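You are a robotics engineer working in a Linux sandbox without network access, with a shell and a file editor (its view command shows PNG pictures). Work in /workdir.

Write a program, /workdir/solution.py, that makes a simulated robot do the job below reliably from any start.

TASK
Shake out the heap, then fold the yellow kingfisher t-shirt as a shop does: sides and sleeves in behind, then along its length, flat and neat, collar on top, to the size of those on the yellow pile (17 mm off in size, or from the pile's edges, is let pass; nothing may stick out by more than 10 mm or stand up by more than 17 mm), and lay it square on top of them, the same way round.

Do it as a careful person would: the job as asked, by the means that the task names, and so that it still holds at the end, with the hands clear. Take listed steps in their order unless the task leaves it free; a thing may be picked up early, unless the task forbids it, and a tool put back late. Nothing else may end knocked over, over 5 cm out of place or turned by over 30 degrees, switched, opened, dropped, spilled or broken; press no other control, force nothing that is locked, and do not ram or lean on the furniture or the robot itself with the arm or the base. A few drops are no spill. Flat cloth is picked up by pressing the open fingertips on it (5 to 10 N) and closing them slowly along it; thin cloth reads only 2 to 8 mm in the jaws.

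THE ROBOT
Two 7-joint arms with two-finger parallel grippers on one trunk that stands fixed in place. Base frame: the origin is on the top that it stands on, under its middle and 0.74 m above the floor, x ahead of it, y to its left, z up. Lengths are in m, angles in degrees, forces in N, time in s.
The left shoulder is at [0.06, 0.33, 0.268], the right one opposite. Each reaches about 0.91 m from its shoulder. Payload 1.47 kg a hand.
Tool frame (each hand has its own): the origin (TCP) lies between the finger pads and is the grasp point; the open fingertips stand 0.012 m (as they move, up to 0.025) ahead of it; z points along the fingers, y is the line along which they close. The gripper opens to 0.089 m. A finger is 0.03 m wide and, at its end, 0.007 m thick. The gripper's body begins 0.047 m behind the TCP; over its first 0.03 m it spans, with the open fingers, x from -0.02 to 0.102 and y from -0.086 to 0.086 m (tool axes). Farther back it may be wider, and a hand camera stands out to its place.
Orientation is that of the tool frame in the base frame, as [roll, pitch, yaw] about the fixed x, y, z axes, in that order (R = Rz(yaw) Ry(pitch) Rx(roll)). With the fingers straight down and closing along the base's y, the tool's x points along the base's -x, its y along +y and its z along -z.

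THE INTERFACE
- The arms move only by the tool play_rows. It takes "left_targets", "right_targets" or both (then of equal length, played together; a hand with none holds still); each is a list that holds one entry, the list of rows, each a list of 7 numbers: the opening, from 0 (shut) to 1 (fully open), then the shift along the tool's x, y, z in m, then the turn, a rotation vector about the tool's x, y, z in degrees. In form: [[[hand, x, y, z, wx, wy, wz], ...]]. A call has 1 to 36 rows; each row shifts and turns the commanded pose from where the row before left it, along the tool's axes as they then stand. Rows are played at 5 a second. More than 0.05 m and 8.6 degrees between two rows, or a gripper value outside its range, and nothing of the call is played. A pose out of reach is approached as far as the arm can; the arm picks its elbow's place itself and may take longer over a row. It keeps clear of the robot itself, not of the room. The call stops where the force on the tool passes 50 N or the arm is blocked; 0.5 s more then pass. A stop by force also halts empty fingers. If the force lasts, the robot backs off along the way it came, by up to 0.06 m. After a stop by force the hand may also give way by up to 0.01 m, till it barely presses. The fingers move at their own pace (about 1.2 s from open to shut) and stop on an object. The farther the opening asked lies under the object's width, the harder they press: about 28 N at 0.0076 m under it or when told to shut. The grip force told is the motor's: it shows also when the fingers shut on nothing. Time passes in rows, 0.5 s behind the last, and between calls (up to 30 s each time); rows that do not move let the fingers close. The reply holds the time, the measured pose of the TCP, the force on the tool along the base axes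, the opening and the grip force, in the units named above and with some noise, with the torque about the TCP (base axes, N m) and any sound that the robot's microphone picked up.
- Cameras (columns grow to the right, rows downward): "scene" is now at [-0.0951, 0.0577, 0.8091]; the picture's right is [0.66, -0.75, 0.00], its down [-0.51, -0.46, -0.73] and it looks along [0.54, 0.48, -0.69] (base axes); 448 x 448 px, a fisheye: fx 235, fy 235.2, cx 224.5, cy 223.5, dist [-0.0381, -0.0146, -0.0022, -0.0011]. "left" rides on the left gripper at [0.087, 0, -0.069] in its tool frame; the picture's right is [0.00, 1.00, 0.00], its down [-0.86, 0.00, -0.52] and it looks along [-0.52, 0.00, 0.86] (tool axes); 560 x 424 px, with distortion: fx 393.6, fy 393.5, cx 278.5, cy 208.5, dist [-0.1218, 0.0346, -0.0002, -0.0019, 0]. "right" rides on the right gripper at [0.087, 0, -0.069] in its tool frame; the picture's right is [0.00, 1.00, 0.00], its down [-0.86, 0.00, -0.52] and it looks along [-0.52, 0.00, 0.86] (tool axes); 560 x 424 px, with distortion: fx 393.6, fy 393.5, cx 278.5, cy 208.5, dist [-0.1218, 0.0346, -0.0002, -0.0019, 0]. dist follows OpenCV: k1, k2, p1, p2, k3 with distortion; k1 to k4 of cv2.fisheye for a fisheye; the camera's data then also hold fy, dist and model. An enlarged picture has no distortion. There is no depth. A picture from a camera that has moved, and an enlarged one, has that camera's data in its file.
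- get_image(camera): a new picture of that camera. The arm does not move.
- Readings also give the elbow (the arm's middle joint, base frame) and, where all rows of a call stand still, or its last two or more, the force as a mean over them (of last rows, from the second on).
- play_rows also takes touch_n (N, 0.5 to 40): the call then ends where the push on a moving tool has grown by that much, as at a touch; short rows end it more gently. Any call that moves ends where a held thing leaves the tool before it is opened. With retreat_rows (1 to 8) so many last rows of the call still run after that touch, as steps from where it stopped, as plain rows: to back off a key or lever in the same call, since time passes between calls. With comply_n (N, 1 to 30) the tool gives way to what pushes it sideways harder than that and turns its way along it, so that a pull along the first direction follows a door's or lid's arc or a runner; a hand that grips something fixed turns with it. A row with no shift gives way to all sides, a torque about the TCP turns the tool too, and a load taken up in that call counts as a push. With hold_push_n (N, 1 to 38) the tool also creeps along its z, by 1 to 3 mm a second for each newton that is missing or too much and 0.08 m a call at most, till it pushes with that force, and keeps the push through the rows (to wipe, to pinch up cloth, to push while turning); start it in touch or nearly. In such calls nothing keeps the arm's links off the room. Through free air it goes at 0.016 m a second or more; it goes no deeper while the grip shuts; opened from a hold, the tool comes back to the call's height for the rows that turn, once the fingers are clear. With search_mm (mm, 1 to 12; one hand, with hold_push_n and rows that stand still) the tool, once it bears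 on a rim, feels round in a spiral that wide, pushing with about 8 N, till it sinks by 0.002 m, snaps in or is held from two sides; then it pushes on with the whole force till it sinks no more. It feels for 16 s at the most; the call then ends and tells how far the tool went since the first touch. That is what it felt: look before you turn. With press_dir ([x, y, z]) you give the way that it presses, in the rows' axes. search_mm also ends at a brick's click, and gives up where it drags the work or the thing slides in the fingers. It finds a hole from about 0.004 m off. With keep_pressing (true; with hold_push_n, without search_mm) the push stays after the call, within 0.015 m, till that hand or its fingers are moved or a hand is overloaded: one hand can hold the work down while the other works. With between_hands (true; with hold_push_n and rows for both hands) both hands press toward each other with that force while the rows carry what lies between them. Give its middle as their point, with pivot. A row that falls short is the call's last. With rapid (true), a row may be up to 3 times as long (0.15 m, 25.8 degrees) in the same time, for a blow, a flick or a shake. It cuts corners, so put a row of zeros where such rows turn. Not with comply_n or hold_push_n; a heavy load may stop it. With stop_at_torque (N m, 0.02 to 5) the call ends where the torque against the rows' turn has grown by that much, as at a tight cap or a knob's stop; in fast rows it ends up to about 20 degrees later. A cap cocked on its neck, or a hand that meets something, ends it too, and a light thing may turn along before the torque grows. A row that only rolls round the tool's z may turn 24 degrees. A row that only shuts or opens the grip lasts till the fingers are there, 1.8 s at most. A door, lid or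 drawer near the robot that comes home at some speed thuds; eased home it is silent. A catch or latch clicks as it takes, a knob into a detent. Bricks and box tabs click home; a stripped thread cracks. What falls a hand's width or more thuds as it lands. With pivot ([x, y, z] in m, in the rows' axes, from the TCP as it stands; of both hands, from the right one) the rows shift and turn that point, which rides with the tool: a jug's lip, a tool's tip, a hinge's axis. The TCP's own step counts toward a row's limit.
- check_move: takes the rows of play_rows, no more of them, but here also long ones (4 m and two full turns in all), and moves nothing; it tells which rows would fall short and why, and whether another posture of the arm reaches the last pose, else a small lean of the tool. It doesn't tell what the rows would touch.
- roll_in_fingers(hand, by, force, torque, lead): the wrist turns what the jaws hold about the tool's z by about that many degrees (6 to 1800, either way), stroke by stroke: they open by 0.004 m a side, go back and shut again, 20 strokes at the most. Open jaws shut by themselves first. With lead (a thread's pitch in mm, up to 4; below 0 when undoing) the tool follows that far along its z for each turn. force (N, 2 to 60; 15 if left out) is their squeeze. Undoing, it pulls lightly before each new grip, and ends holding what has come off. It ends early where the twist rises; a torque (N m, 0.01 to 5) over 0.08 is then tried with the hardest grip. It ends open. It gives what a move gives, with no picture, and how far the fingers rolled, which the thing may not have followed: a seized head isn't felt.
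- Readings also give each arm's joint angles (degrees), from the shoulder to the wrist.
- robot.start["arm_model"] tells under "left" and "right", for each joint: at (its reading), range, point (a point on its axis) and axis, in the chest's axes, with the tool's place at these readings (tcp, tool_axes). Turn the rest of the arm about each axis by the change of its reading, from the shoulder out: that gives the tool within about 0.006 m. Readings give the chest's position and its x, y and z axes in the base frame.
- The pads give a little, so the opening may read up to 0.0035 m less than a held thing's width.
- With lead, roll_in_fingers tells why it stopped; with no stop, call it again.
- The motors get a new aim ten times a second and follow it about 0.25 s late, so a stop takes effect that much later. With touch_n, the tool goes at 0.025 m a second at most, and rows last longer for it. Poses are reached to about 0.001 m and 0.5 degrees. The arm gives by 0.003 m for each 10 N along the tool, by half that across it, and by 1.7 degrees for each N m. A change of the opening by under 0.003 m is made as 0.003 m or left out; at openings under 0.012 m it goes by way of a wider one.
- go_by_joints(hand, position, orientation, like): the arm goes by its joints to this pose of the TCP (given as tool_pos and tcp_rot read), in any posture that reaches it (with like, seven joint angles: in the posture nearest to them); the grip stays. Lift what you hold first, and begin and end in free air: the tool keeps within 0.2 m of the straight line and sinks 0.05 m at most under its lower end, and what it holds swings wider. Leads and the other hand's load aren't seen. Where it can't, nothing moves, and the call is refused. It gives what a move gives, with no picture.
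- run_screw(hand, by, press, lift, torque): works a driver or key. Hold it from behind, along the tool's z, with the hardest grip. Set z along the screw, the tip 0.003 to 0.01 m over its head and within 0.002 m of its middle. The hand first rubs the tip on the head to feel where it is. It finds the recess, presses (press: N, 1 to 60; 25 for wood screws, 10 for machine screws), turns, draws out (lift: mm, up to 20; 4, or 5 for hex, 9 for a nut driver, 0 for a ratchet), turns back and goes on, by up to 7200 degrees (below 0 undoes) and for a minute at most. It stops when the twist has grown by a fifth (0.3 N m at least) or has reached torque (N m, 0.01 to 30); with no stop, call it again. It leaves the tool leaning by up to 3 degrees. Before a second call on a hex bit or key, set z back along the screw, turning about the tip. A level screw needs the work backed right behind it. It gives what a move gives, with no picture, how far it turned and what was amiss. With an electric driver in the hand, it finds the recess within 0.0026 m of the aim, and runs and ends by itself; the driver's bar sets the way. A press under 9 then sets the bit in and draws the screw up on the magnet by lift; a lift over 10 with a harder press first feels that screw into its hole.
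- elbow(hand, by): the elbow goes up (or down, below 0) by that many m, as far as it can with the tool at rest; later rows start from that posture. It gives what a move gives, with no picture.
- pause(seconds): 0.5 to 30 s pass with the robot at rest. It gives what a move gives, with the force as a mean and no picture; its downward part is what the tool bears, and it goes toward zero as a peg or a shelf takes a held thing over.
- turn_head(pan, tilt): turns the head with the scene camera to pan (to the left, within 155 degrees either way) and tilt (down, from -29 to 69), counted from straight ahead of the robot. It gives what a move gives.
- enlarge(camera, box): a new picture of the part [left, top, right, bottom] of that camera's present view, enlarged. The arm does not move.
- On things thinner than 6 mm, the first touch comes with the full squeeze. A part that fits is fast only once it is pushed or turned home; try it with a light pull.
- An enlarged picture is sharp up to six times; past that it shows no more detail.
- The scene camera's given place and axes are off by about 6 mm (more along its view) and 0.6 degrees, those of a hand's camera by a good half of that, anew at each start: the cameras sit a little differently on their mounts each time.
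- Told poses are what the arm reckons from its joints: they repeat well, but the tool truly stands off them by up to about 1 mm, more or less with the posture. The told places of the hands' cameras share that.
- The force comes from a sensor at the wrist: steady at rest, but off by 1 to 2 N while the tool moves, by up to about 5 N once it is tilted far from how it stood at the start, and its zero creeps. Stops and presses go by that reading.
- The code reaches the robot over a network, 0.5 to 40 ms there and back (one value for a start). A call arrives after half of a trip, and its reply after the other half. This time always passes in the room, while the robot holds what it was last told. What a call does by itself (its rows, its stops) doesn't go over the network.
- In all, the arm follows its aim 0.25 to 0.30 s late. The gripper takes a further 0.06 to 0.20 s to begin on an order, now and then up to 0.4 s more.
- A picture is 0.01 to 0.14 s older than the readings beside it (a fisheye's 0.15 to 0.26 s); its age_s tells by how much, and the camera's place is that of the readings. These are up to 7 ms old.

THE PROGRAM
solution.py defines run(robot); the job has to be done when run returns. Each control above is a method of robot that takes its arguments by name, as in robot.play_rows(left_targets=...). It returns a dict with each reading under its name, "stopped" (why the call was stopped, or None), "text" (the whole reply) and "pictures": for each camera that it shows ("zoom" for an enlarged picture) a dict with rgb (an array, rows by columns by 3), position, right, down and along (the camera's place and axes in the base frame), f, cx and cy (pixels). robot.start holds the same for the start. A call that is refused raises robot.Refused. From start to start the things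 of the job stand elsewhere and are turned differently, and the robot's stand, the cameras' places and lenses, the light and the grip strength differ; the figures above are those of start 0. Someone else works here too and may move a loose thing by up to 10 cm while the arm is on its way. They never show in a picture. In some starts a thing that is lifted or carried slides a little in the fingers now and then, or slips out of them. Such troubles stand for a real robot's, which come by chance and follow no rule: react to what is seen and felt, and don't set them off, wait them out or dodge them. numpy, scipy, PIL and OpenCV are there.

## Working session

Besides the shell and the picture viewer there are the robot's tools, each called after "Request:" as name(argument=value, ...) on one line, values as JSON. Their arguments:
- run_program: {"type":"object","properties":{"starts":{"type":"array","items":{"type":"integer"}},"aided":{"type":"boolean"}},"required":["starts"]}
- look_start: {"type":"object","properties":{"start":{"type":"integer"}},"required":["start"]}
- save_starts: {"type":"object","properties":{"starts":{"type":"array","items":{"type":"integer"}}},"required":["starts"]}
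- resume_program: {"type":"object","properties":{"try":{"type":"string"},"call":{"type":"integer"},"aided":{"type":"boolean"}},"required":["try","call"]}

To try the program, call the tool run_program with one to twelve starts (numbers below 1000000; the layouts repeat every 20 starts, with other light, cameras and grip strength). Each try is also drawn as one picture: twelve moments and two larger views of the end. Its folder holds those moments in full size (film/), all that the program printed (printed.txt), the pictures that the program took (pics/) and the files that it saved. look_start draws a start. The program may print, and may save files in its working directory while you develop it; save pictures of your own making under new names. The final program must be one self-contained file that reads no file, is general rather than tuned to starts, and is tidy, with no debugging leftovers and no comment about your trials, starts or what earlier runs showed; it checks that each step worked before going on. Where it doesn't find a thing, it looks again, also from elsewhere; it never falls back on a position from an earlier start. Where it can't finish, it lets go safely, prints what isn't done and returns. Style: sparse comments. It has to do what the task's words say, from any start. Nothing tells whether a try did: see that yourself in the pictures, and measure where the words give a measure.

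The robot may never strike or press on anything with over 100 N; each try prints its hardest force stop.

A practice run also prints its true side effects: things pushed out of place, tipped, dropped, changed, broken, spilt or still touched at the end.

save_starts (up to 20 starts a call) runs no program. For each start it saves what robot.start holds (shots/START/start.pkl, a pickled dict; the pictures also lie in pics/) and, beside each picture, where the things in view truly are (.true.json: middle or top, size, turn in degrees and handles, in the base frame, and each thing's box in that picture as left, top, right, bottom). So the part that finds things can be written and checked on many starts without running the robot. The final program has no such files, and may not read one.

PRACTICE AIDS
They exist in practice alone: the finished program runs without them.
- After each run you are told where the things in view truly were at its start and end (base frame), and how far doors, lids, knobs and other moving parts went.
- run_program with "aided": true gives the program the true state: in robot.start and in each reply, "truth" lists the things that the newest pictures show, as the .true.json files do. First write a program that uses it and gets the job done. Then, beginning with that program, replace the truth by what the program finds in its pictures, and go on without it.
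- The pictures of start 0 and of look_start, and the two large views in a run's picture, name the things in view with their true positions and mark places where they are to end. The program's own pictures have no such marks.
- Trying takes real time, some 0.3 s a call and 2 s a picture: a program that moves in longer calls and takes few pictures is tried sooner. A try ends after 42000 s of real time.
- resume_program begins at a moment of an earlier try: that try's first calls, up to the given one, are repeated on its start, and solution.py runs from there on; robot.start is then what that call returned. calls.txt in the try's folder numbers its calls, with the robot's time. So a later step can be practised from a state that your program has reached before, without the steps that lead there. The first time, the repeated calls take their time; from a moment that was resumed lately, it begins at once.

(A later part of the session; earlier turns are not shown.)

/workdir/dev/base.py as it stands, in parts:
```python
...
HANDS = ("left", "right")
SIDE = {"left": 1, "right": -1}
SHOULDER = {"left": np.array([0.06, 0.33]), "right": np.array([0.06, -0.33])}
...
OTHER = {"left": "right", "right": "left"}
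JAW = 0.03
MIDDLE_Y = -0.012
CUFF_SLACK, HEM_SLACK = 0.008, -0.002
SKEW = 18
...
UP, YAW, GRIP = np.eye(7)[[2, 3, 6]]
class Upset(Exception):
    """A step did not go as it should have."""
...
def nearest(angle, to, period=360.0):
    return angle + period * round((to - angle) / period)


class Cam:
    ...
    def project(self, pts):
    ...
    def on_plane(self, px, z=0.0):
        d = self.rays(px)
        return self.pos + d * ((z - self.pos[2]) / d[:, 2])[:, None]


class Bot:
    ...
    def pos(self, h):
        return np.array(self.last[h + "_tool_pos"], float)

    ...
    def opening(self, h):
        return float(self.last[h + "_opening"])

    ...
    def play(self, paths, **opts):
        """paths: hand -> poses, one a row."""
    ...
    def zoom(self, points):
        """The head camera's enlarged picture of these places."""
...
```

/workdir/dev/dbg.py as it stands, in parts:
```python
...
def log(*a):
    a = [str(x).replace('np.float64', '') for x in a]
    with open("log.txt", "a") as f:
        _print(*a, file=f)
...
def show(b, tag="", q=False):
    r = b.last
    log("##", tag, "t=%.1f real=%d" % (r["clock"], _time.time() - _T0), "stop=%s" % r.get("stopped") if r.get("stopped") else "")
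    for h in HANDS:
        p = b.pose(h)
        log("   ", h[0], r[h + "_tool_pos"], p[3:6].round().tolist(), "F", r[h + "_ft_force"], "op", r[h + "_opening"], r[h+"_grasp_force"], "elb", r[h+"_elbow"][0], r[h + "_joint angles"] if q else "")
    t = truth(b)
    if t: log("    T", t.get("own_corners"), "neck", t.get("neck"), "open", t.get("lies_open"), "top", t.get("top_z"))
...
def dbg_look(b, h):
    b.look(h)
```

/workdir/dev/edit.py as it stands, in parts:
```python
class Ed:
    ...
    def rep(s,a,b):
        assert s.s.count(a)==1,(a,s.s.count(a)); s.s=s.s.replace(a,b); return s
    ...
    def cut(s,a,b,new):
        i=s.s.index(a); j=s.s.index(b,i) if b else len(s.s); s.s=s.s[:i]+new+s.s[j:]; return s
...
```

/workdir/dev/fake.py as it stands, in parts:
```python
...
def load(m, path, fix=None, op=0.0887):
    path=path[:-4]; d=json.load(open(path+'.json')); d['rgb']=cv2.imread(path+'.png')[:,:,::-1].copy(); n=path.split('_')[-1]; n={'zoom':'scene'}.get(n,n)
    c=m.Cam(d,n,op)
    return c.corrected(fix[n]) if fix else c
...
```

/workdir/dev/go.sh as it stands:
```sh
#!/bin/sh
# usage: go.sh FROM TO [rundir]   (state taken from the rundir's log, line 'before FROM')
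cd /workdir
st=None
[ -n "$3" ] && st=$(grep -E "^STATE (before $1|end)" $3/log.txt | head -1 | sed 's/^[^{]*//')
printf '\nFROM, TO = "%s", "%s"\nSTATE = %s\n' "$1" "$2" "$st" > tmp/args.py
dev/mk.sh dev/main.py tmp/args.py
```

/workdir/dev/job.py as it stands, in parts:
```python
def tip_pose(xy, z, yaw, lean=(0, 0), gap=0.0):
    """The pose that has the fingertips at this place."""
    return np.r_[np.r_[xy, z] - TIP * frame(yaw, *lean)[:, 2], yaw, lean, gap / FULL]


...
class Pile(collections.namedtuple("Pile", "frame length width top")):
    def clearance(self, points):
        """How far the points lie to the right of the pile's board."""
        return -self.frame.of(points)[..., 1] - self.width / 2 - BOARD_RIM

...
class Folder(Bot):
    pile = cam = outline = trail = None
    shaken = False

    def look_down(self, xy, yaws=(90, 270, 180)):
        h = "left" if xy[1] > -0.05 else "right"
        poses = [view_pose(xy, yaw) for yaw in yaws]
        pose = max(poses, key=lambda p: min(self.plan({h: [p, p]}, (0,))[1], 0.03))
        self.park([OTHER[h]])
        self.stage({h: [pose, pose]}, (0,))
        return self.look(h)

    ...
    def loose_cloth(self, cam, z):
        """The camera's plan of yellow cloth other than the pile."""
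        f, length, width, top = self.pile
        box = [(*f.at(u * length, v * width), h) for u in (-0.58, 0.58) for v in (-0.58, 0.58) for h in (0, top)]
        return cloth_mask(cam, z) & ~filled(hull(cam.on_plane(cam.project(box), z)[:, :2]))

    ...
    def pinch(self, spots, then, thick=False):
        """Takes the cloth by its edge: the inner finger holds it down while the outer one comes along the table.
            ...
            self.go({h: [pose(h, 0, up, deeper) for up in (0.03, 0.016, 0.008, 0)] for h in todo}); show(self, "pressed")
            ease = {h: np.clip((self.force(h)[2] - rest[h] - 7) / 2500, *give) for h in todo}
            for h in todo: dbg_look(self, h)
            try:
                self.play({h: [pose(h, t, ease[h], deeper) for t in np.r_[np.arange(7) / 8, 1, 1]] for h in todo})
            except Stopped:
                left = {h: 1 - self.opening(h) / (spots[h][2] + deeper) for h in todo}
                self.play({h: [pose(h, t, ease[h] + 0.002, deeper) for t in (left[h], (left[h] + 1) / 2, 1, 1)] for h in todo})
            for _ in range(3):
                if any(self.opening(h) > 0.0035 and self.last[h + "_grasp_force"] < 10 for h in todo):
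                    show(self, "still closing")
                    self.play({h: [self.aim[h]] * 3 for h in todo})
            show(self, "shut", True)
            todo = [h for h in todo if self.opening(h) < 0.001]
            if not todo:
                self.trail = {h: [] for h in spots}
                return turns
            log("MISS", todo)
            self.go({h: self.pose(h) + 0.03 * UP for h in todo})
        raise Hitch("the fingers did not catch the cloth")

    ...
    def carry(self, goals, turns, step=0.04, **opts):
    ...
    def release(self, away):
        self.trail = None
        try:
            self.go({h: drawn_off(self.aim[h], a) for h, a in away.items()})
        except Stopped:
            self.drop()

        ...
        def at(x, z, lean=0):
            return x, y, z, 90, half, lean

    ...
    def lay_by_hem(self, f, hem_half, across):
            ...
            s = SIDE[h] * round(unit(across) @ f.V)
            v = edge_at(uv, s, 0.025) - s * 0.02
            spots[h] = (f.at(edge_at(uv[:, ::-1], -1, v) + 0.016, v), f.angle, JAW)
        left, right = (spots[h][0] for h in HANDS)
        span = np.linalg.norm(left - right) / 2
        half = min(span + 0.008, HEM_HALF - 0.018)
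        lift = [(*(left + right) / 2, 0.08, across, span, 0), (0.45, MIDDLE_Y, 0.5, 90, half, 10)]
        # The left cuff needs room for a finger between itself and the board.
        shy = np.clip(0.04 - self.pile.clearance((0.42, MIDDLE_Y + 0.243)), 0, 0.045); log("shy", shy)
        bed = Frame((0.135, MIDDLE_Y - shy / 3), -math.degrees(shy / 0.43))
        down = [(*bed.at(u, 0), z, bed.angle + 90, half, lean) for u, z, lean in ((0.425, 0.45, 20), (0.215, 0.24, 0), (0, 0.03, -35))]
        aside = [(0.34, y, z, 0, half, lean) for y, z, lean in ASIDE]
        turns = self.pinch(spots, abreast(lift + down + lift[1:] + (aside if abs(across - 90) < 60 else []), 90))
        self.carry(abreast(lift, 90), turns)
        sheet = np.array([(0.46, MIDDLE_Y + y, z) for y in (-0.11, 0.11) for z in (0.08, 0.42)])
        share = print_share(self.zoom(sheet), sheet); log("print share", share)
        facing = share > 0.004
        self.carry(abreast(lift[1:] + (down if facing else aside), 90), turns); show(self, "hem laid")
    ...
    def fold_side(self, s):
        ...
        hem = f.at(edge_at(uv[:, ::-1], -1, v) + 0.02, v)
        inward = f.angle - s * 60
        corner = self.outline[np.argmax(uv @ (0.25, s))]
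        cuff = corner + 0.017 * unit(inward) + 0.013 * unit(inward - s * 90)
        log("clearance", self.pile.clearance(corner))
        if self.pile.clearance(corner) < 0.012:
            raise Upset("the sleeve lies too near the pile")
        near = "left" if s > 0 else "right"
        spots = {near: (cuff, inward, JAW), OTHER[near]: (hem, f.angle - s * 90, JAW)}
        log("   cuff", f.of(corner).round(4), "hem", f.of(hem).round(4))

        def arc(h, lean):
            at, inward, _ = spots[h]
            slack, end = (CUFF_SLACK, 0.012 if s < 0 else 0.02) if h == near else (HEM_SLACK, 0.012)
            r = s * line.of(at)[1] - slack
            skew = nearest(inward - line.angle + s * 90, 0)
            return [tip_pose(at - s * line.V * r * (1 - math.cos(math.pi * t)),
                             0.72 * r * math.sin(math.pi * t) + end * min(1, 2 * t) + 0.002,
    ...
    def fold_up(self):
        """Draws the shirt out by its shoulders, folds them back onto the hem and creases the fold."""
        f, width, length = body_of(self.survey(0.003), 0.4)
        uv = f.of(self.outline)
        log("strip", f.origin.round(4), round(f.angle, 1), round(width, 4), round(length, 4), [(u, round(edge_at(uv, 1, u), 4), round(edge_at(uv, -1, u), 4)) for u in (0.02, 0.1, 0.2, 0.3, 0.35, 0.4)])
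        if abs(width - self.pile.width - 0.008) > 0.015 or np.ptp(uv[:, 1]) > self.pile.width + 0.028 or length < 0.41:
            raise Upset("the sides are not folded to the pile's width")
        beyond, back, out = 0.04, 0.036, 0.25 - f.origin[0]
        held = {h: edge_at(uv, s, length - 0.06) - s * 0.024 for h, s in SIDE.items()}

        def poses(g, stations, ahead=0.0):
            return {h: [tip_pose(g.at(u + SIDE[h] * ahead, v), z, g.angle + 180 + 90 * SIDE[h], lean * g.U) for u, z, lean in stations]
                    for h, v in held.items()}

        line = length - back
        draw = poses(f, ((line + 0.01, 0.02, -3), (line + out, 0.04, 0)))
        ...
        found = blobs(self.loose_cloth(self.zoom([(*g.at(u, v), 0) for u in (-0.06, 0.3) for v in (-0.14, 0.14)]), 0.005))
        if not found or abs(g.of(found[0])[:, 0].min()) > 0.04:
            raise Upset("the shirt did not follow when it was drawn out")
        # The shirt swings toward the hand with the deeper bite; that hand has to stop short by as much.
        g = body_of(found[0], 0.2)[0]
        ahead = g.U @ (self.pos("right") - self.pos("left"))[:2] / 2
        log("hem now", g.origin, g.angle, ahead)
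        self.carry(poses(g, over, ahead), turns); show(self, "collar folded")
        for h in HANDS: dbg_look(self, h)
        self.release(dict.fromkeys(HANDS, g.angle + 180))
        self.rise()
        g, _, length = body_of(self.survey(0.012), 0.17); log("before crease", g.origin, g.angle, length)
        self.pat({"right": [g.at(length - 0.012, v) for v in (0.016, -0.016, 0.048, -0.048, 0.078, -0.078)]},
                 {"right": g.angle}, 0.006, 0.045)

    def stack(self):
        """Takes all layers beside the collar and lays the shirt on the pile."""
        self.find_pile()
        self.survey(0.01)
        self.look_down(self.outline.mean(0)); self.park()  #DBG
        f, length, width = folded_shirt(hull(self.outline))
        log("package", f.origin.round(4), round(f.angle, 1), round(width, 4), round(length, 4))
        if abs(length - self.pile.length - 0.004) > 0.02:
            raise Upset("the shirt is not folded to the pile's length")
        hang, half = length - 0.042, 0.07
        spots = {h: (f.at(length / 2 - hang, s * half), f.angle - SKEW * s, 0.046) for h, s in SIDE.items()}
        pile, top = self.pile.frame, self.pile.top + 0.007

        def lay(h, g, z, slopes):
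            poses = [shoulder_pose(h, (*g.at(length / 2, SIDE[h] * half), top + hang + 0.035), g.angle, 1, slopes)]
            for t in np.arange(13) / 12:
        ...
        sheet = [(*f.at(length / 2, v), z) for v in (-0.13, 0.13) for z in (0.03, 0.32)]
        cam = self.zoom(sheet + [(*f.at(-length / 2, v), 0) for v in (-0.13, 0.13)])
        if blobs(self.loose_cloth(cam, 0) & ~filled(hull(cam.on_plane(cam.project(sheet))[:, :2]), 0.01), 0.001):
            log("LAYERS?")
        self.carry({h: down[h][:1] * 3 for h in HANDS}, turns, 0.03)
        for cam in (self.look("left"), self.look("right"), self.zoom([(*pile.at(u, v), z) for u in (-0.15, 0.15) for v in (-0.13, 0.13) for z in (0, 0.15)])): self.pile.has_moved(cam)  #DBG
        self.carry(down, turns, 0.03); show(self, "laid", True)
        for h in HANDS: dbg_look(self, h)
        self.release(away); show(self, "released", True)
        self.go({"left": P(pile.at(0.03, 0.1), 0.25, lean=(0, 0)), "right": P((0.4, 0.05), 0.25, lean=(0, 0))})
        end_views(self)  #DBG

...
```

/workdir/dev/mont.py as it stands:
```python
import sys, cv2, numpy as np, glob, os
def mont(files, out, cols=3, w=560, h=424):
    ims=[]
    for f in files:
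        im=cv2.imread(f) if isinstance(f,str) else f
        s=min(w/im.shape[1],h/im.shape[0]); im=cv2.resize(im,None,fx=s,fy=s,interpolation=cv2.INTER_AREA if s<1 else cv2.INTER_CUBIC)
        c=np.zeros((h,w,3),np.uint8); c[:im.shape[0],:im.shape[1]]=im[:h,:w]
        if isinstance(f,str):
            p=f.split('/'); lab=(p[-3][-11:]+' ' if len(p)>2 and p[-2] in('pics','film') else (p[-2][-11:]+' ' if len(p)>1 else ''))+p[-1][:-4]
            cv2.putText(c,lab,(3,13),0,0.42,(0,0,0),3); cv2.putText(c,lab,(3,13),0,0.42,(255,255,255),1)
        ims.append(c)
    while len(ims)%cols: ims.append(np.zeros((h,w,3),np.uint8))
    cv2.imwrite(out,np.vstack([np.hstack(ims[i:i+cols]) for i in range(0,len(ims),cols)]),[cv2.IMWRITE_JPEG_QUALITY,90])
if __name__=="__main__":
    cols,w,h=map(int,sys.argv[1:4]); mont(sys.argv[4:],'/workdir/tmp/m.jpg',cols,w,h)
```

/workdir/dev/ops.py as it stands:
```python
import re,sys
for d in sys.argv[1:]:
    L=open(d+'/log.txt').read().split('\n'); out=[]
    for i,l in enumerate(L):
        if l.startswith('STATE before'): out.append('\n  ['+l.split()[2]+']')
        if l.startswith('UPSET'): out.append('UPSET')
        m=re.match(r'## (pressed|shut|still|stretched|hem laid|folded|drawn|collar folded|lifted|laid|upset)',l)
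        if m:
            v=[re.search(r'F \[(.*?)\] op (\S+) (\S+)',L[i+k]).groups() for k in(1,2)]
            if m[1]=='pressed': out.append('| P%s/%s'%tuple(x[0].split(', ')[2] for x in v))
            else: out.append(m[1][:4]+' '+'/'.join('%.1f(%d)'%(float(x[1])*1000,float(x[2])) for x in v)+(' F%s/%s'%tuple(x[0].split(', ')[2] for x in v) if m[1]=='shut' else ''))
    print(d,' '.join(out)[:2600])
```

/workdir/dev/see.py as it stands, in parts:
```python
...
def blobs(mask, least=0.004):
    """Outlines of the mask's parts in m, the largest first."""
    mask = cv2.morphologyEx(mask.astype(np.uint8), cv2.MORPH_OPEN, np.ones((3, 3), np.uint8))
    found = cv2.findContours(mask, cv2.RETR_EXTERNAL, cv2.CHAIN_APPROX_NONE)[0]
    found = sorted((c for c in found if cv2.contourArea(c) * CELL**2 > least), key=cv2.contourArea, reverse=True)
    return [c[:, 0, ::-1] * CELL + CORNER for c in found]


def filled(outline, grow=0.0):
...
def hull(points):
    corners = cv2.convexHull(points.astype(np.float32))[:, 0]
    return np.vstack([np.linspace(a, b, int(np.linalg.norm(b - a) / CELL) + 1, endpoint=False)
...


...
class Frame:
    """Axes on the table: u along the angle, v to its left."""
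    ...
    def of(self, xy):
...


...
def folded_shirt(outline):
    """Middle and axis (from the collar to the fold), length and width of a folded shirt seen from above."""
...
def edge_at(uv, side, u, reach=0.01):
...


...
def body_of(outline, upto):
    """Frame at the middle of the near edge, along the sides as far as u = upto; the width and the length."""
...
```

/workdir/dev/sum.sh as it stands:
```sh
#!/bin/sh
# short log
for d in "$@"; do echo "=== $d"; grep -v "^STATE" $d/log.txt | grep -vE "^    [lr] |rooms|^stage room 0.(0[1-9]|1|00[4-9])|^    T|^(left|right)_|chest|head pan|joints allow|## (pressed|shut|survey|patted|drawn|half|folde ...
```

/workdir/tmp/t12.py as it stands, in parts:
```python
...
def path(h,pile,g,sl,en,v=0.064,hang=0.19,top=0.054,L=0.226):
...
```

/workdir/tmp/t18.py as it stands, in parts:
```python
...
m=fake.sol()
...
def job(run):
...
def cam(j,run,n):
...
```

```bash
cd /workdir && ls runs | tail -8 && dev/sum.sh runs/032_start6 runs/032_start3 | cut -c1-200 | head -150
```

```text
031_start2
031_start4
031_start6
031_start7
032_start10
032_start2
032_start3
032_start6
=== runs/032_start6
pile [0.3583 0.3934] -4.5 [0.2208 0.181  0.044 ]
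## stretched 0.255 t=62.8 
cuff print share 0.0
## cuffs laid t=70.6 
hem misfit 0.08
shy 0.025446107957168562
print share 0.01301498602997206
## hem laid t=98.1 
hem misfit 0.1
flat? [ 0.1096 -0.0114] -3.6 0.3203 [0.438  0.4391]
sleeves {'left': (0.08367039958785988), 'right': (0.07793145965255138)}
side -1 [ 0.1096 -0.0114] -3.7 0.3204 0.4392 line [ 0.1336 -0.1056] [ 0.4729 -0.1274]
   cuff [ 0.3334 -0.2387] hem [ 0.0236 -0.1427]
## still closing t=135.7 
## still closing t=136.9 
## still closing t=138.1 
side 1 [0.1101 0.0274] -5.8 0.249 0.4423 line [0.1465 0.0888] [0.484  0.0478]
clearance 0.02881507466190516
   cuff [0.3233 0.2203] hem [0.0152 0.1009]
strip [0.1095 0.0011] -6.9 0.1925 0.4443 [(0.02, (0.092), (-0.094)), (0.1, (0.0954), (-0.0961)), (0.2, (0.0981), (-0.0974)), (0.3, (0.0978), (-0.0968)), (0.35, (0.0968), (-0.0971)), (0.4, (0.0869), (-
## still closing t=218.6 
## still closing t=219.8 
## still closing t=220.9 
MISS ['right']
pile [0.3585 0.3928] -4.5 [0.2197 0.181  0.045 ]
package [ 0.3308 -0.0052] -4.8 0.2003 0.225
LAYERS?
wood left 0.013
wood right 0.086
REPORT pile [0.358, 0.394, 0.043] 86.0 corners [[107.0, -99.0], [101.0, 95.0], [-105.0, 88.0], [-90.0, -85.0]] neck [-93.  20.] own [[-74.0, -13.0], [-113.0, 49.0], [65.0, -24.0], [26.0, 15.0]] top 0.
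REPORT pile [0.358, 0.394, 0.043] 86.0 corners [[112.0, -100.0], [105.0, 95.0], [-105.0, 87.0], [-94.0, -91.0]] neck [-91.  17.] own [[-75.0, -15.0], [-112.0, 50.0], [66.0, -22.0], [27.0, 15.0]] top 0
FAULTS ['the shirt does not lie on the pile']
=== runs/032_start3
pile [0.34   0.4166] 14.2 [0.221 0.181 0.046]
## stretched 0.255 t=64.2 
cuff print share 0.0
## cuffs laid t=71.8 
hem misfit 0.06
shy 0.0
## still closing t=91.1 
## still closing t=92.2 
## still closing t=93.3 
print share 0.011396942433185935
## hem laid t=102.6 
hem misfit 0.17
flat? [ 0.1038 -0.0017] -1.4 0.3105 [0.4422 0.4386]
sleeves {'left': (0.08570445064396037), 'right': (0.08043898473817676)}
side -1 [ 0.1038 -0.0018] -1.4 0.3109 0.4422 line [ 0.1315 -0.095 ] [ 0.4714 -0.1033]
   cuff [ 0.3201 -0.2354] hem [ 0.0248 -0.1474]
side 1 [0.105  0.0291] -2.4 0.2533 0.4432 line [0.1376 0.0888] [0.4771 0.0703]
clearance 0.06319308600807091
   cuff [0.3312 0.216 ] hem [0.0198 0.1053]
strip [0.1061 0.0009] -3.5 0.1935 0.441 [(0.02, (0.0956), (-0.0934)), (0.1, (0.0978), (-0.0984)), (0.2, (0.096), (-0.0974)), (0.3, (0.0967), (-0.0957)), (0.35, (0.0951), (-0.0963)), (0.4, (0.0881), (-
## still closing t=220.8 
## still closing t=221.9 
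## still closing t=223.1 
MISS ['right']
pile [0.3396 0.4163] 14.0 [0.2218 0.1812 0.045 ]
package [ 0.3301 -0.0192] 179.2 0.1968 0.2186
stage room -0.092 
UPSET in stack the shirt lies out of the arms' reach
## upset t=277.2 
MISS ['left', 'right']
MISS ['right']
UPSET in spread the fingers did not catch the cloth
## upset t=306.6 
MISS ['left']
STOPPED clock: 344.8
stopped in row 4 (left hand): the held thing left the tool; the commanded pose is now the measured one
UPSET in spread a move was stopped (stopped in row 4 (left hand): the held thing left the tool; the commanded pose is now the measured one)
## upset t=344.8 stop=stopped in row 4 (left hand): the held thing left the tool; the commanded pose is now the measured one
GAVE UP a move was stopped (stopped in row 4 (left hand): the held thing left the tool; the commanded pose is now the measured one)
```

```bash
cd /workdir && dev/ops.py runs/032_start* | cut -c1-220 | head -90; cat dev/edit.py; cat tmp/t20.py
```

```text
class Ed:
    def __init__(s,p): s.p='/workdir/dev/'+p; s.s=open(s.p).read()
    def rep(s,a,b):
        assert s.s.count(a)==1,(a,s.s.count(a)); s.s=s.s.replace(a,b); return s
    def all(s,a,b):
        assert a in s.s,a; s.s=s.s.replace(a,b); return s
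    def cut(s,a,b,new):
        i=s.s.index(a); j=s.s.index(b,i) if b else len(s.s); s.s=s.s[:i]+new+s.s[j:]; return s
    def __enter__(s): return s
    def __exit__(s,t,*a):
        if t is None: open(s.p,'w').write(s.s)
import sys; sys.path.insert(0,'/workdir/dev')
from mock import *
import ast
m=fake.sol(); m.show=lambda b,t='',q=0: None; m.dbg_look=lambda b,h:0; m.end_views=lambda j:0
def state(run):
    l=[l for l in open('runs/%s/log.txt'%run) if l.startswith('STATE')][0]; return ast.literal_eval(l[l.index('{'):])
def mk(run):
    r=Mock(); j=m.Folder(r); S=state(run); j.fix={k:np.array(v) for k,v in S['fix'].items()}
    o,a,*rest=S['pile']; j.pile=m.Pile(m.Frame(o,a),*rest); P='runs/%s/pics/'%run
    r.scene=P+'005_scene.png'; j.head=j.look('scene'); j.has_moved=lambda:0; j.find_pile=lambda:0; r.hand=[P+'021_left.png']
    return r,j,P
def moved(j,dy,da):
    def survey(z=0.005):
        j.park(); j.cam=j.look('scene'); o=m.blobs(j.loose_cloth(j.cam,z))[0]
        f=m.Frame((0.1,-0.01),0); g=m.Frame((0.1,-0.01+dy),da); uv=f.of(o); j.outline=g.origin+uv@np.array([g.U,g.V]); return j.outline
    j.survey=survey
if __name__=="__main__":
  for dy,da in ((0,0),(-0.015,-6)):
    print('=====',dy,da)
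    r,j,P=mk('031_start7')
    if dy: j.pile=j.pile._replace(frame=m.Frame((0.334,0.389),-6))
    m.print_share=lambda *a:1
    r.scene=P+'084_zoom.png'; j.survey(); print('hem'); j.lay_by_hem(*m.find_hem(j.outline),180)
    moved(j,dy,da)
    r.scene=P+'105_zoom.png'; j.survey(); print('sleeves',j.lies_flat()); f,w,l=m.body_of(j.outline,0.22); j.brush(f,l,['left']); j.brush(f,l,m.HANDS); j.splay(f); j.sleeves_out()
    print('right'); j.fold_side(-1)
    r.scene=P+'134_zoom.png'; print('left'); j.fold_side(1)
    r.scene=P+'154_zoom.png'; print('up'); z=j.zoom
    def zoom(p): r.scene=P+'165_zoom.png'; return z(p)
    j.zoom=zoom
    try: j.fold_up()
    except m.Upset as e: print('UPSET',e)bash: dev/ops.py: Permission denied
```

```bash
cd /workdir && cat dev/ops.py; python3 dev/ops.py runs/032_start* | cut -c1-260 | head -70; grep -A3 -E "still closing" runs/032_start6/log.txt | grep -v "    T" | cut -c1-150 | head -40
```

```text
import re,sys
for d in sys.argv[1:]:
    L=open(d+'/log.txt').read().split('\n'); out=[]
    for i,l in enumerate(L):
        if l.startswith('STATE before'): out.append('\n  ['+l.split()[2]+']')
        if l.startswith('UPSET'): out.append('UPSET')
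        m=re.match(r'## (pressed|shut|still|stretched|hem laid|folded|drawn|collar folded|lifted|laid|upset)',l)
        if m:
            v=[re.search(r'F \[(.*?)\] op (\S+) (\S+)',L[i+k]).groups() for k in(1,2)]
            if m[1]=='pressed': out.append('| P%s/%s'%tuple(x[0].split(', ')[2] for x in v))
            else: out.append(m[1][:4]+' '+'/'.join('%.1f(%d)'%(float(x[1])*1000,float(x[2])) for x in v)+(' F%s/%s'%tuple(x[0].split(', ')[2] for x in v) if m[1]=='shut' else ''))
    print(d,' '.join(out)[:2600])
runs/032_start10 
  [spread] | P3.1/2.7 shut 2.3(10)/2.0(10) F7.9/8.7 stre 2.3(10)/2.3(11) | P2.5/5.4 shut 2.3(13)/2.9(12) F12.2/10.2 hem  2.0(11)/2.3(11) | P7.5/1.9 shut 2.9(28)/2.3(11) F5.4/9.4 hem  2.0(28)/2.0(11) 
  [sleeves] 
  [right] UPSET upse 30.1(0)/30.1(0) 
  [right] | P-0.3/0.0 UPSET upse 30.1(0)/30.1(0) 
  [right] UPSET upse 30.1(0)/30.1(0)
runs/032_start2 
  [spread] | P3.0/1.8 shut 2.4(9)/2.4(11) F7.6/9.0 stre 2.4(9)/2.4(11) | P2.9/4.5 shut 2.7(13)/2.0(21) F7.2/6.9 hem  2.7(13)/2.0(20) 
  [sleeves] 
  [right] | P3.1/5.3 shut 2.4(20)/2.7(17) F7.2/8.9 fold 2.4(20)/2.7(18) 
  [left] | P4.0/3.5 shut 2.7(22)/2.4(27) F8.3/7.7 fold 2.7(22)/2.4(27) 
  [up] | P3.8/3.4 shut 2.7(23)/1.4(0) F7.3/8.0 UPSET upse 2.7(28)/0.0(22) 
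  [spread] | P5.2/8.0 shut 2.4(18)/2.7(11) F6.2/20.6 hem  2.0(17)/2.4(10) | P3.5/3.5 shut 2.0(18)/2.0(16) F8.7/14.3 hem  2.0(19)/2.0(16) | P3.0/2.9 shut 3.1(12)/2.7(11) F10.7/6.2 stre 3.1(12)/2.7(11) | P3.1/5.0 shut 2.4(8)/2.7(10) F7.5/5.0 stre 2.4(9)/2.7(11) 
  [spread] | P7.0/11.0 shut 2.7(8)/0.3(2) F12.9/10.2 UPSET upse 2.7(8)/0.0(0)
runs/032_start3 
  [spread] | P3.1/3.9 shut 2.0(25)/2.0(26) F8.6/8.7 stre 2.0(26)/2.0(25) | P2.9/3.3 stil 6.1(2)/2.0(25) stil 6.1(3)/2.0(25) stil 6.1(2)/2.0(25) shut 6.1(2)/2.0(26) F7.3/7.3 hem  1.7(26)/2.0(25) 
  [sleeves] 
  [right] | P3.5/5.7 shut 2.4(24)/2.4(25) F7.4/9.6 fold 2.4(25)/2.4(26) 
  [left] | P3.7/5.7 shut 2.4(26)/1.7(25) F8.9/7.3 fold 2.4(25)/1.7(25) 
  [up] | P4.2/3.9 stil 3.7(6)/0.0(0) stil 3.7(5)/0.0(0) stil 3.7(6)/0.0(0) shut 3.7(5)/0.0(0) F7.8/8.5 | P7.8/2.9 shut 3.7(5)/3.1(6) F7.7/10.0 draw 2.7(4)/2.7(5) coll 3.1(4)/3.1(6) 
  [stack] UPSET upse 29.9(0)/13.9(0) 
  [spread] | P8.5/13.8 shut 0.3(0)/0.0(0) F16.5/11.1 | P5.5/9.0 shut 2.7(4)/0.0(21) F23.7/11.5 | P23.6/10.0 shut 2.7(4)/0.0(21) F23.5/14.1 UPSET upse 2.7(4)/0.0(21) 
  [spread] | P12.4/8.3 shut 0.0(0)/2.0(26) F10.0/12.4 | P9.8/12.2 shut 0.0(0)/2.0(25) F11.6/12.4 | P6.8/12.4 shut 2.0(4)/2.0(25) F12.9/12.4 UPSET upse 0.3(0)/2.0(26)
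runs/032_start6 
  [spread] | P7.9/0.8 shut 2.7(5)/2.0(20) F8.7/10.7 stre 3.2(7)/2.0(21) | P7.2/3.4 shut 2.5(8)/2.0(22) F7.9/7.7 hem  2.5(8)/2.0(22) 
  [sleeves] 
  [right] | P5.6/5.6 stil 5.3(2)/2.0(21) stil 5.3(2)/2.0(21) stil 5.3(2)/2.0(22) shut 5.3(2)/2.0(22) F7.4/9.8 fold 2.5(21)/1.5(21) 
  [left] | P4.3/3.2 shut 2.7(21)/2.5(9) F9.8/6.1 fold 2.7(21)/2.5(9) 
  [up] | P4.1/2.4 stil 4.0(7)/0.0(6) stil 4.0(7)/0.0(4) stil 4.0(7)/0.0(5) shut 4.0(7)/0.0(4) F7.2/6.8 | P7.3/3.4 shut 4.0(7)/1.5(4) F7.4/9.1 draw 2.7(5)/1.3(4) coll 2.7(5)/1.3(3) 
  [stack] | P3.7/1.9 shut 7.3(15)/5.3(13) F11.8/13.8 lift 6.5(13)/3.5(21) laid 6.0(13)/3.2(21) 
  [smooth]
## still closing t=135.7 real=938 
    l [0.1249, -0.1582, 0.0274] [176.0, 0.0, 3.0] F [0.1, -1.7, 7.1] op 0.0053 2.1 elb 0.209 
    r [0.4265, -0.2507, 0.0271] [146.0, 2.0, 2.0] F [-1.4, -1.9, 9.7] op 0.002 21.7 elb 0.1399 
## still closing t=136.9 real=954 
    l [0.1249, -0.1582, 0.0274] [176.0, 0.0, 3.0] F [-0.1, -1.6, 7.2] op 0.0053 2.4 elb 0.209 
    r [0.4266, -0.2507, 0.0271] [146.0, 2.0, 2.0] F [-1.5, -2.2, 9.8] op 0.002 21.7 elb 0.1399 
## still closing t=138.1 real=986 
    l [0.1249, -0.1582, 0.0274] [176.0, 0.0, 3.0] F [-0.2, -1.6, 7.2] op 0.0053 2.2 elb 0.209 
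    r [0.4266, -0.2507, 0.0271] [146.0, 2.0, 2.0] F [-1.5, -1.8, 9.6] op 0.002 22.2 elb 0.1399 
--
## still closing t=218.6 real=1911 
    l [0.5269, 0.0173, 0.0284] [263.0, -3.0, 0.0] F [2.0, 0.0, 7.2] op 0.004 7.8 elb 0.2962 
    r [0.5096, -0.1184, 0.0269] [83.0, -3.0, 0.0] F [1.1, 1.1, 7.0] op 0.0 6.2 elb 0.252 
## still closing t=219.8 real=1954 
    l [0.5269, 0.0173, 0.0284] [263.0, -3.0, 0.0] F [1.9, 0.0, 7.2] op 0.004 7.7 elb 0.2962 
    r [0.5095, -0.1184, 0.0269] [83.0, -3.0, 0.0] F [1.1, 1.0, 7.0] op 0.0 4.9 elb 0.252 
## still closing t=220.9 real=1988 
    l [0.5269, 0.0173, 0.0284] [263.0, -3.0, 0.0] F [2.0, -0.2, 7.3] op 0.004 7.5 elb 0.2962 
    r [0.5095, -0.1184, 0.0269] [83.0, -3.0, 0.0] F [1.3, 1.2, 7.1] op 0.0 5.8 elb 0.252 
```

```bash
cd /workdir && dev/sum.sh runs/032_start10 | cut -c1-200 | head -40; ls runs/032_start6/pics | tail -42 | tr '\n' ' '; cat tmp/t18.py | head -30
```

```text
=== runs/032_start10
pile [0.3331 0.3914] -6.0 [0.2197 0.1794 0.05  ]
## stretched 0.256 t=64.4 
cuff print share 0.02831675145185252
## cuffs laid t=72.1 
hem misfit 0.15
flat? [ 0.3542 -0.1258] 53.8 0.3444 [0.3504 0.2749]
hem misfit 0.15
shy 0.031215324051297497
print share 0.0
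## hem laid t=102.0 
hem misfit 0.09
shy 0.031215324051297497
stage room -0.002 
print share 0.014130357379017081
## hem laid t=133.3 
hem misfit 0.16
flat? [ 0.0983 -0.0117] -2.9 0.3141 [0.447  0.4421]
sleeves {'left': (0.08153491609748992), 'right': (0.08161217090298489)}
side -1 [ 0.0982 -0.0118] -3.2 0.3153 0.447 line [ 0.1229 -0.1051] [ 0.4624 -0.1242]
   cuff [ 0.326  -0.2422] hem [ 0.0224 -0.1496]
STOPPED clock: 170.6
stops so far: 1
stopped in row 3 (left hand): the arm was blocked (arm near the other arm); the commanded pose is now the measured one
UPSET in right a move was stopped (stopped in row 3 (left hand): the arm was blocked (arm near the other arm); the commanded pose is now the measured one)
## upset t=170.6 stop=stopped in row 3 (left hand): the arm was blocked (arm near the other arm); the commanded pose is now the measured one
side -1 [ 0.0977 -0.0119] -3.3 0.3158 0.4474 line [ 0.1224 -0.1052] [ 0.4618 -0.1246]
   cuff [ 0.3208 -0.2441] hem [ 0.0225 -0.1497]
STOPPED clock: 188.8
left hand out of reach, approached as far as the arm can: row 1 (row 1: the arm would meet the other arm; short by 0.026 m and 0.0 degrees)
stops so far: 2
stopped in row 1 (left hand): the arm was blocked (arm near the other arm); the commanded pose is now the measured one
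STOPPED clock: 189.5
left hand out of reach, approached as far as the arm can: row 1 (row 1: the arm would meet the other arm; short by 0.024 m and 0.0 degrees)
stops so far: 3
stopped in row 1 (left hand): the arm was blocked (arm near the other arm); the commanded pose is now the measured one
UPSET in right a move was stopped (stopped in row 1 (left hand): the arm was blocked (arm near the other arm); the commanded pose is now the measured one)
## upset t=189.5 stop=stopped in row 1 (left hand): the arm was blocked (arm near the other arm); the commanded pose is now the measured one
side -1 [ 0.0978 -0.0117] -3.4 0.3158 0.4472 line [ 0.1224 -0.105 ] [ 0.4618 -0.1249]
   cuff [ 0.3249 -0.2427] hem [ 0.0227 -0.1499]
182_left.json 182_left.png 184_scene.json 184_scene.png 185_zoom.json 185_zoom.png 187_left.json 187_left.png 192_zoom.json 192_zoom.png 195_left.json 195_left.png 196_right.json 196_right.png 198_left.json 198_left.png 199_right.json 199_right.png 201_zoom.json 201_zoom.png 203_left.json 203_left.png 204_right.json 204_right.png 205_zoom.json 205_zoom.png 207_left.json 207_left.png 208_right.json 208_right.png 214_left.json 214_left.png 216_left.json 216_left.png 244_left.json 244_left.png 247_left.json 247_left.png 250_left.json 250_left.png 252_scene.json 252_scene.png import sys,ast; sys.path.insert(0,'/workdir/dev')
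from mock import *
import mont
m=fake.sol()
def state(run):
    l=[l for l in open('runs/%s/log.txt'%run) if l.startswith('STATE')][0]; return ast.literal_eval(l[l.index('{'):])
def job(run):
    r=Mock(); j=m.Folder(r); S=state(run); j.fix={k:np.array(v) for k,v in S['fix'].items()}
    o,a,*rest=S['pile']; j.pile=m.Pile(m.Frame(o,a),*rest); return j
def cam(j,run,n):
    f=glob.glob('runs/%s/pics/%03d_*.png'%(run,n))[0]; name={'zoom':'scene'}.get(f[:-4].split('_')[-1],f[:-4].split('_')[-1])
    return m.Cam(pic(f),name,0.0887).corrected(j.fix[name])
def draw(c,o,z,pts=()):
    rgb,_=m.plan_view(c,c.rgb,z); im=np.ascontiguousarray(rgb[:,:,::-1].astype(np.uint8))
    for p in o: i,k=((p-m.CORNER)/m.CELL).round().astype(int); im[i,k]=(255,0,0)
    for n,p in enumerate(pts): i,k=((p-m.CORNER)/m.CELL).round().astype(int); cv2.circle(im,(int(k),int(i)),5,[(0,0,255),(255,0,255)][n%2],-1)
    return fake.top(im[40:620,200:800])
if __name__=="__main__":
    ims=[]
    for run,ns in (('030_start0',(26,62,83)),('030_start5',(26,61,88,114,134,153)),('030_start1',(157,238,273))):
        j=job(run)
        for n in ns:
            c=cam(j,run,n); o=m.blobs(j.loose_cloth(c,0.005))[0]; ims.append(draw(c,o,0.005,[p for p,a in m.far_ends(o)]))
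    f,l,w=m.folded_shirt(m.hull(o)); print(f.origin,f.angle,l,w)
    mont.mont(ims,'tmp/m.jpg',6,320,310)
```

```bash
cd /workdir && ls shots | head -30 | tr '\n' ' '; python3 - <<'E'
import json,glob,numpy as np,math
for s in range(20):
    fs=glob.glob(f'shots/{s}/**/*scene*.true.json',recursive=True)
    if not fs: continue
    T=json.load(open(fs[0])); T=T if isinstance(T,list) else T.get('things',T)
    p=[t for t in T if t['name'].startswith('folded')]
    if not p: print(s,[t['name'] for t in T]); continue
    p=max(p,key=lambda x:x['centre'][2]); a=math.radians(p['yaw']-90); V=np.array([-math.sin(a),math.cos(a)])
    cl=-(np.array([0.42,0.231])-p['centre'][:2])@V-0.0905-0.052
    print(s,p['centre'],round(p['yaw']-90,1),'shy',round(0.04-cl,3))
E
```

```text
0 1 10 11 12 13 14 15 16 17 18 19 2 3 4 5 6 7 8 9 0 [0.368, 0.393, 0.043] -4.0 shy 0.025
1 [0.341, 0.427, 0.043] 6.0 shy -0.021
2 [0.366, 0.402, 0.043] 5.0 shy 0.007
3 [0.34, 0.417, 0.043] 14.0 shy -0.017
4 [0.34, 0.399, 0.043] -6.0 shy 0.024
5 [0.339, 0.43, 0.043] 5.0 shy -0.023
6 [0.358, 0.394, 0.043] -4.0 shy 0.024
7 [0.362, 0.412, 0.043] 0.0 shy 0.002
8 [0.351, 0.397, 0.043] -3.0 shy 0.02
9 [0.334, 0.427, 0.043] 6.0 shy -0.021
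10 [0.334, 0.391, 0.043] -6.0 shy 0.032
11 [0.334, 0.404, 0.043] -1.0 shy 0.011
12 [0.358, 0.388, 0.043] -2.0 shy 0.028
13 [0.338, 0.424, 0.043] 4.0 shy -0.016
14 [0.337, 0.412, 0.043] -9.0 shy 0.017
15 [0.354, 0.395, 0.043] 5.0 shy 0.013
16 [0.35, 0.413, 0.043] -7.0 shy 0.01
17 [0.337, 0.408, 0.043] 1.0 shy 0.004
18 [0.335, 0.392, 0.043] 7.0 shy 0.012
19 [0.339, 0.413, 0.043] 1.0 shy -0.001
```

```bash
cd /workdir && cp dev/job.py tmp/job_032.py && python3 - <<'E'
import sys; sys.path.insert(0,'dev')
from edit import Ed
with Ed('base.py') as e:
    e.rep("CUFF_SLACK, HEM_SLACK = 0.008, -0.002","CUFF_SLACK, HEM_SLACK = 0.004, -0.002")
with Ed('job.py') as e:
    e.cut("            for _ in range(3):\n                if any(self.opening(h) > 0.0035","            show(self, \"shut\", True)",
'''            for _ in range(2):
                dragging = [h for h in todo if self.last[h + "_grasp_force"] < (10 if self.opening(h) > 0.0035 else 3)]
                if dragging:
                    show(self, "still closing")
                    self.play({h: [self.aim[h] + 0.0012 * UP] * 3 for h in dragging})
''')
    e.rep("bed = Frame((0.135, MIDDLE_Y - shy / 3), -math.degrees(shy / 0.43))","bed = Frame((0.135, MIDDLE_Y), -math.degrees(shy / 0.3))")
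    e.rep("shy = np.clip(0.04 - self.pile.clearance((0.42, MIDDLE_Y + 0.243)), 0, 0.045)","shy = np.clip(0.04 - self.pile.clearance((0.42, MIDDLE_Y + 0.243)), 0, 0.04)")
    e.rep("        spots = {near: (cuff, inward, JAW), OTHER[near]: (hem, f.angle - s * 90, JAW)}\n",
'''        past_base = np.interp(np.linalg.norm(hem - SHOULDER[near]), (0.175, 0.195), (20, 0)); log("past base", past_base)
        spots = {near: (cuff, inward, JAW), OTHER[near]: (hem, f.angle - s * (90 + past_base), JAW)}
''')
    e.cut("        beyond, back, out = 0.04, 0.036","        for h in HANDS: dbg_look(self, h)\n        self.release(dict.fromkeys(HANDS, g.angle + 180))",
'''        beyond, out = 0.04, 0.25 - f.origin[0]
        held = {h: edge_at(uv, s, length - 0.06) - s * 0.024 for h, s in SIDE.items()}
        lines = {h: min(edge_at(uv[:, ::-1], 1, v) - 0.025, length - 0.034) for h, v in held.items()}; log("lines", {h: round(length - u, 4) for h, u in lines.items()})

        def poses(g, h, stations):
            return [tip_pose(g.at(u, held[h]), z, g.angle + 180 + 90 * SIDE[h], lean * g.U) for u, z, lean in stations]

        def over(g, h, line):
            end = length - beyond - line
            return poses(g, h, ((line - 0.03, 0.075, 0), (line - 0.1, 0.09, 5), (line - 0.25, 0.08, 10),
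                                (end + 0.05, 0.06, 15), (end + 0.012, 0.035, 20), (end, 0.02, 20)))

        draw = {h: poses(f, h, ((u + 0.01, 0.02, -3), (u + out, 0.04, 0))) for h, u in lines.items()}
        g = Frame(f.at(out, 0), f.angle)
        turns = self.pinch({h: (f.at(lines[h], v), f.angle + 180, 0.04) for h, v in held.items()},
                           {h: draw[h] + over(g, h, lines[h]) for h in HANDS})
        self.carry(draw, turns); show(self, "drawn")
        found = blobs(self.loose_cloth(self.zoom([(*g.at(u, v), 0) for u in (-0.06, 0.3) for v in (-0.14, 0.14)]), 0.005))
        if not found or abs(g.of(found[0])[:, 0].min()) > 0.04:
            raise Upset("the shirt did not follow when it was drawn out")
        # The shirt swings toward the hand with the deeper bite; that hand has to stop short by as much.
        g = body_of(found[0], 0.2)[0]
        line, ahead = np.mean(list(lines.values())), g.U @ (self.pos("left") - self.pos("right"))[:2] / 2
        log("hem now", g.origin, g.angle, ahead)
        self.carry({h: over(g, h, line + s * ahead) for h, s in SIDE.items()}, turns); show(self, "collar folded")
''')
    e.rep("        f, length, width = folded_shirt(hull(self.outline))\n","        f, length, width = folded_shirt(hull(self.outline))\n        f = Frame(f.origin, nearest(f.angle, 0, 180))\n")
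    e.rep("for v in (-0.58, 0.58) for h in (0, top)]","for v in (-0.58, 0.58) for h in (0, top + 0.05 * self.stacked)]")
    e.rep("    shaken = False\n","    shaken = stacked = False\n")
    e.rep('        self.release(away); show(self, "released", True)\n','        self.stacked = True\n        self.release(away); show(self, "released", True)\n')
E
dev/go.sh spread views; cat > tmp/t21.py <<'E'
import sys; sys.path.insert(0,'/workdir/tmp')
from t18 import *
import re
for run,n,fo,fa,L in (('032_start6',201,(0.3308,-0.0052),-4.8,0.225),):
    j=job(run); f=m.Frame(fo,fa); c=cam(j,run,n)
    sheet = [(*f.at(L / 2, v), z) for v in (-0.13, 0.13) for z in (0.03, 0.32)]
    mask=j.loose_cloth(c,0)&~m.filled(m.hull(c.on_plane(c.project(sheet))[:, :2]),0.01)
    print(mask.sum()*1e-6)
E
python3 tmp/t21.py; ls runs/031_start2/pics | tail -30 | grep png | tr '\n' ' '; python3 dev/mont.py 3 500 500 runs/032_start6/pics/201_zoom.png runs/032_start6/pics/203_left.png runs/032_start6/pics/205_zoom.png
```

```text
0.0013599999999999999
215_scene.png 216_zoom.png 218_left.png 223_zoom.png 226_left.png 227_right.png 229_left.png 230_right.png 232_zoom.png 235_left.png 236_right.png 242_left.png 244_left.png 251_left.png 253_left.png 
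```

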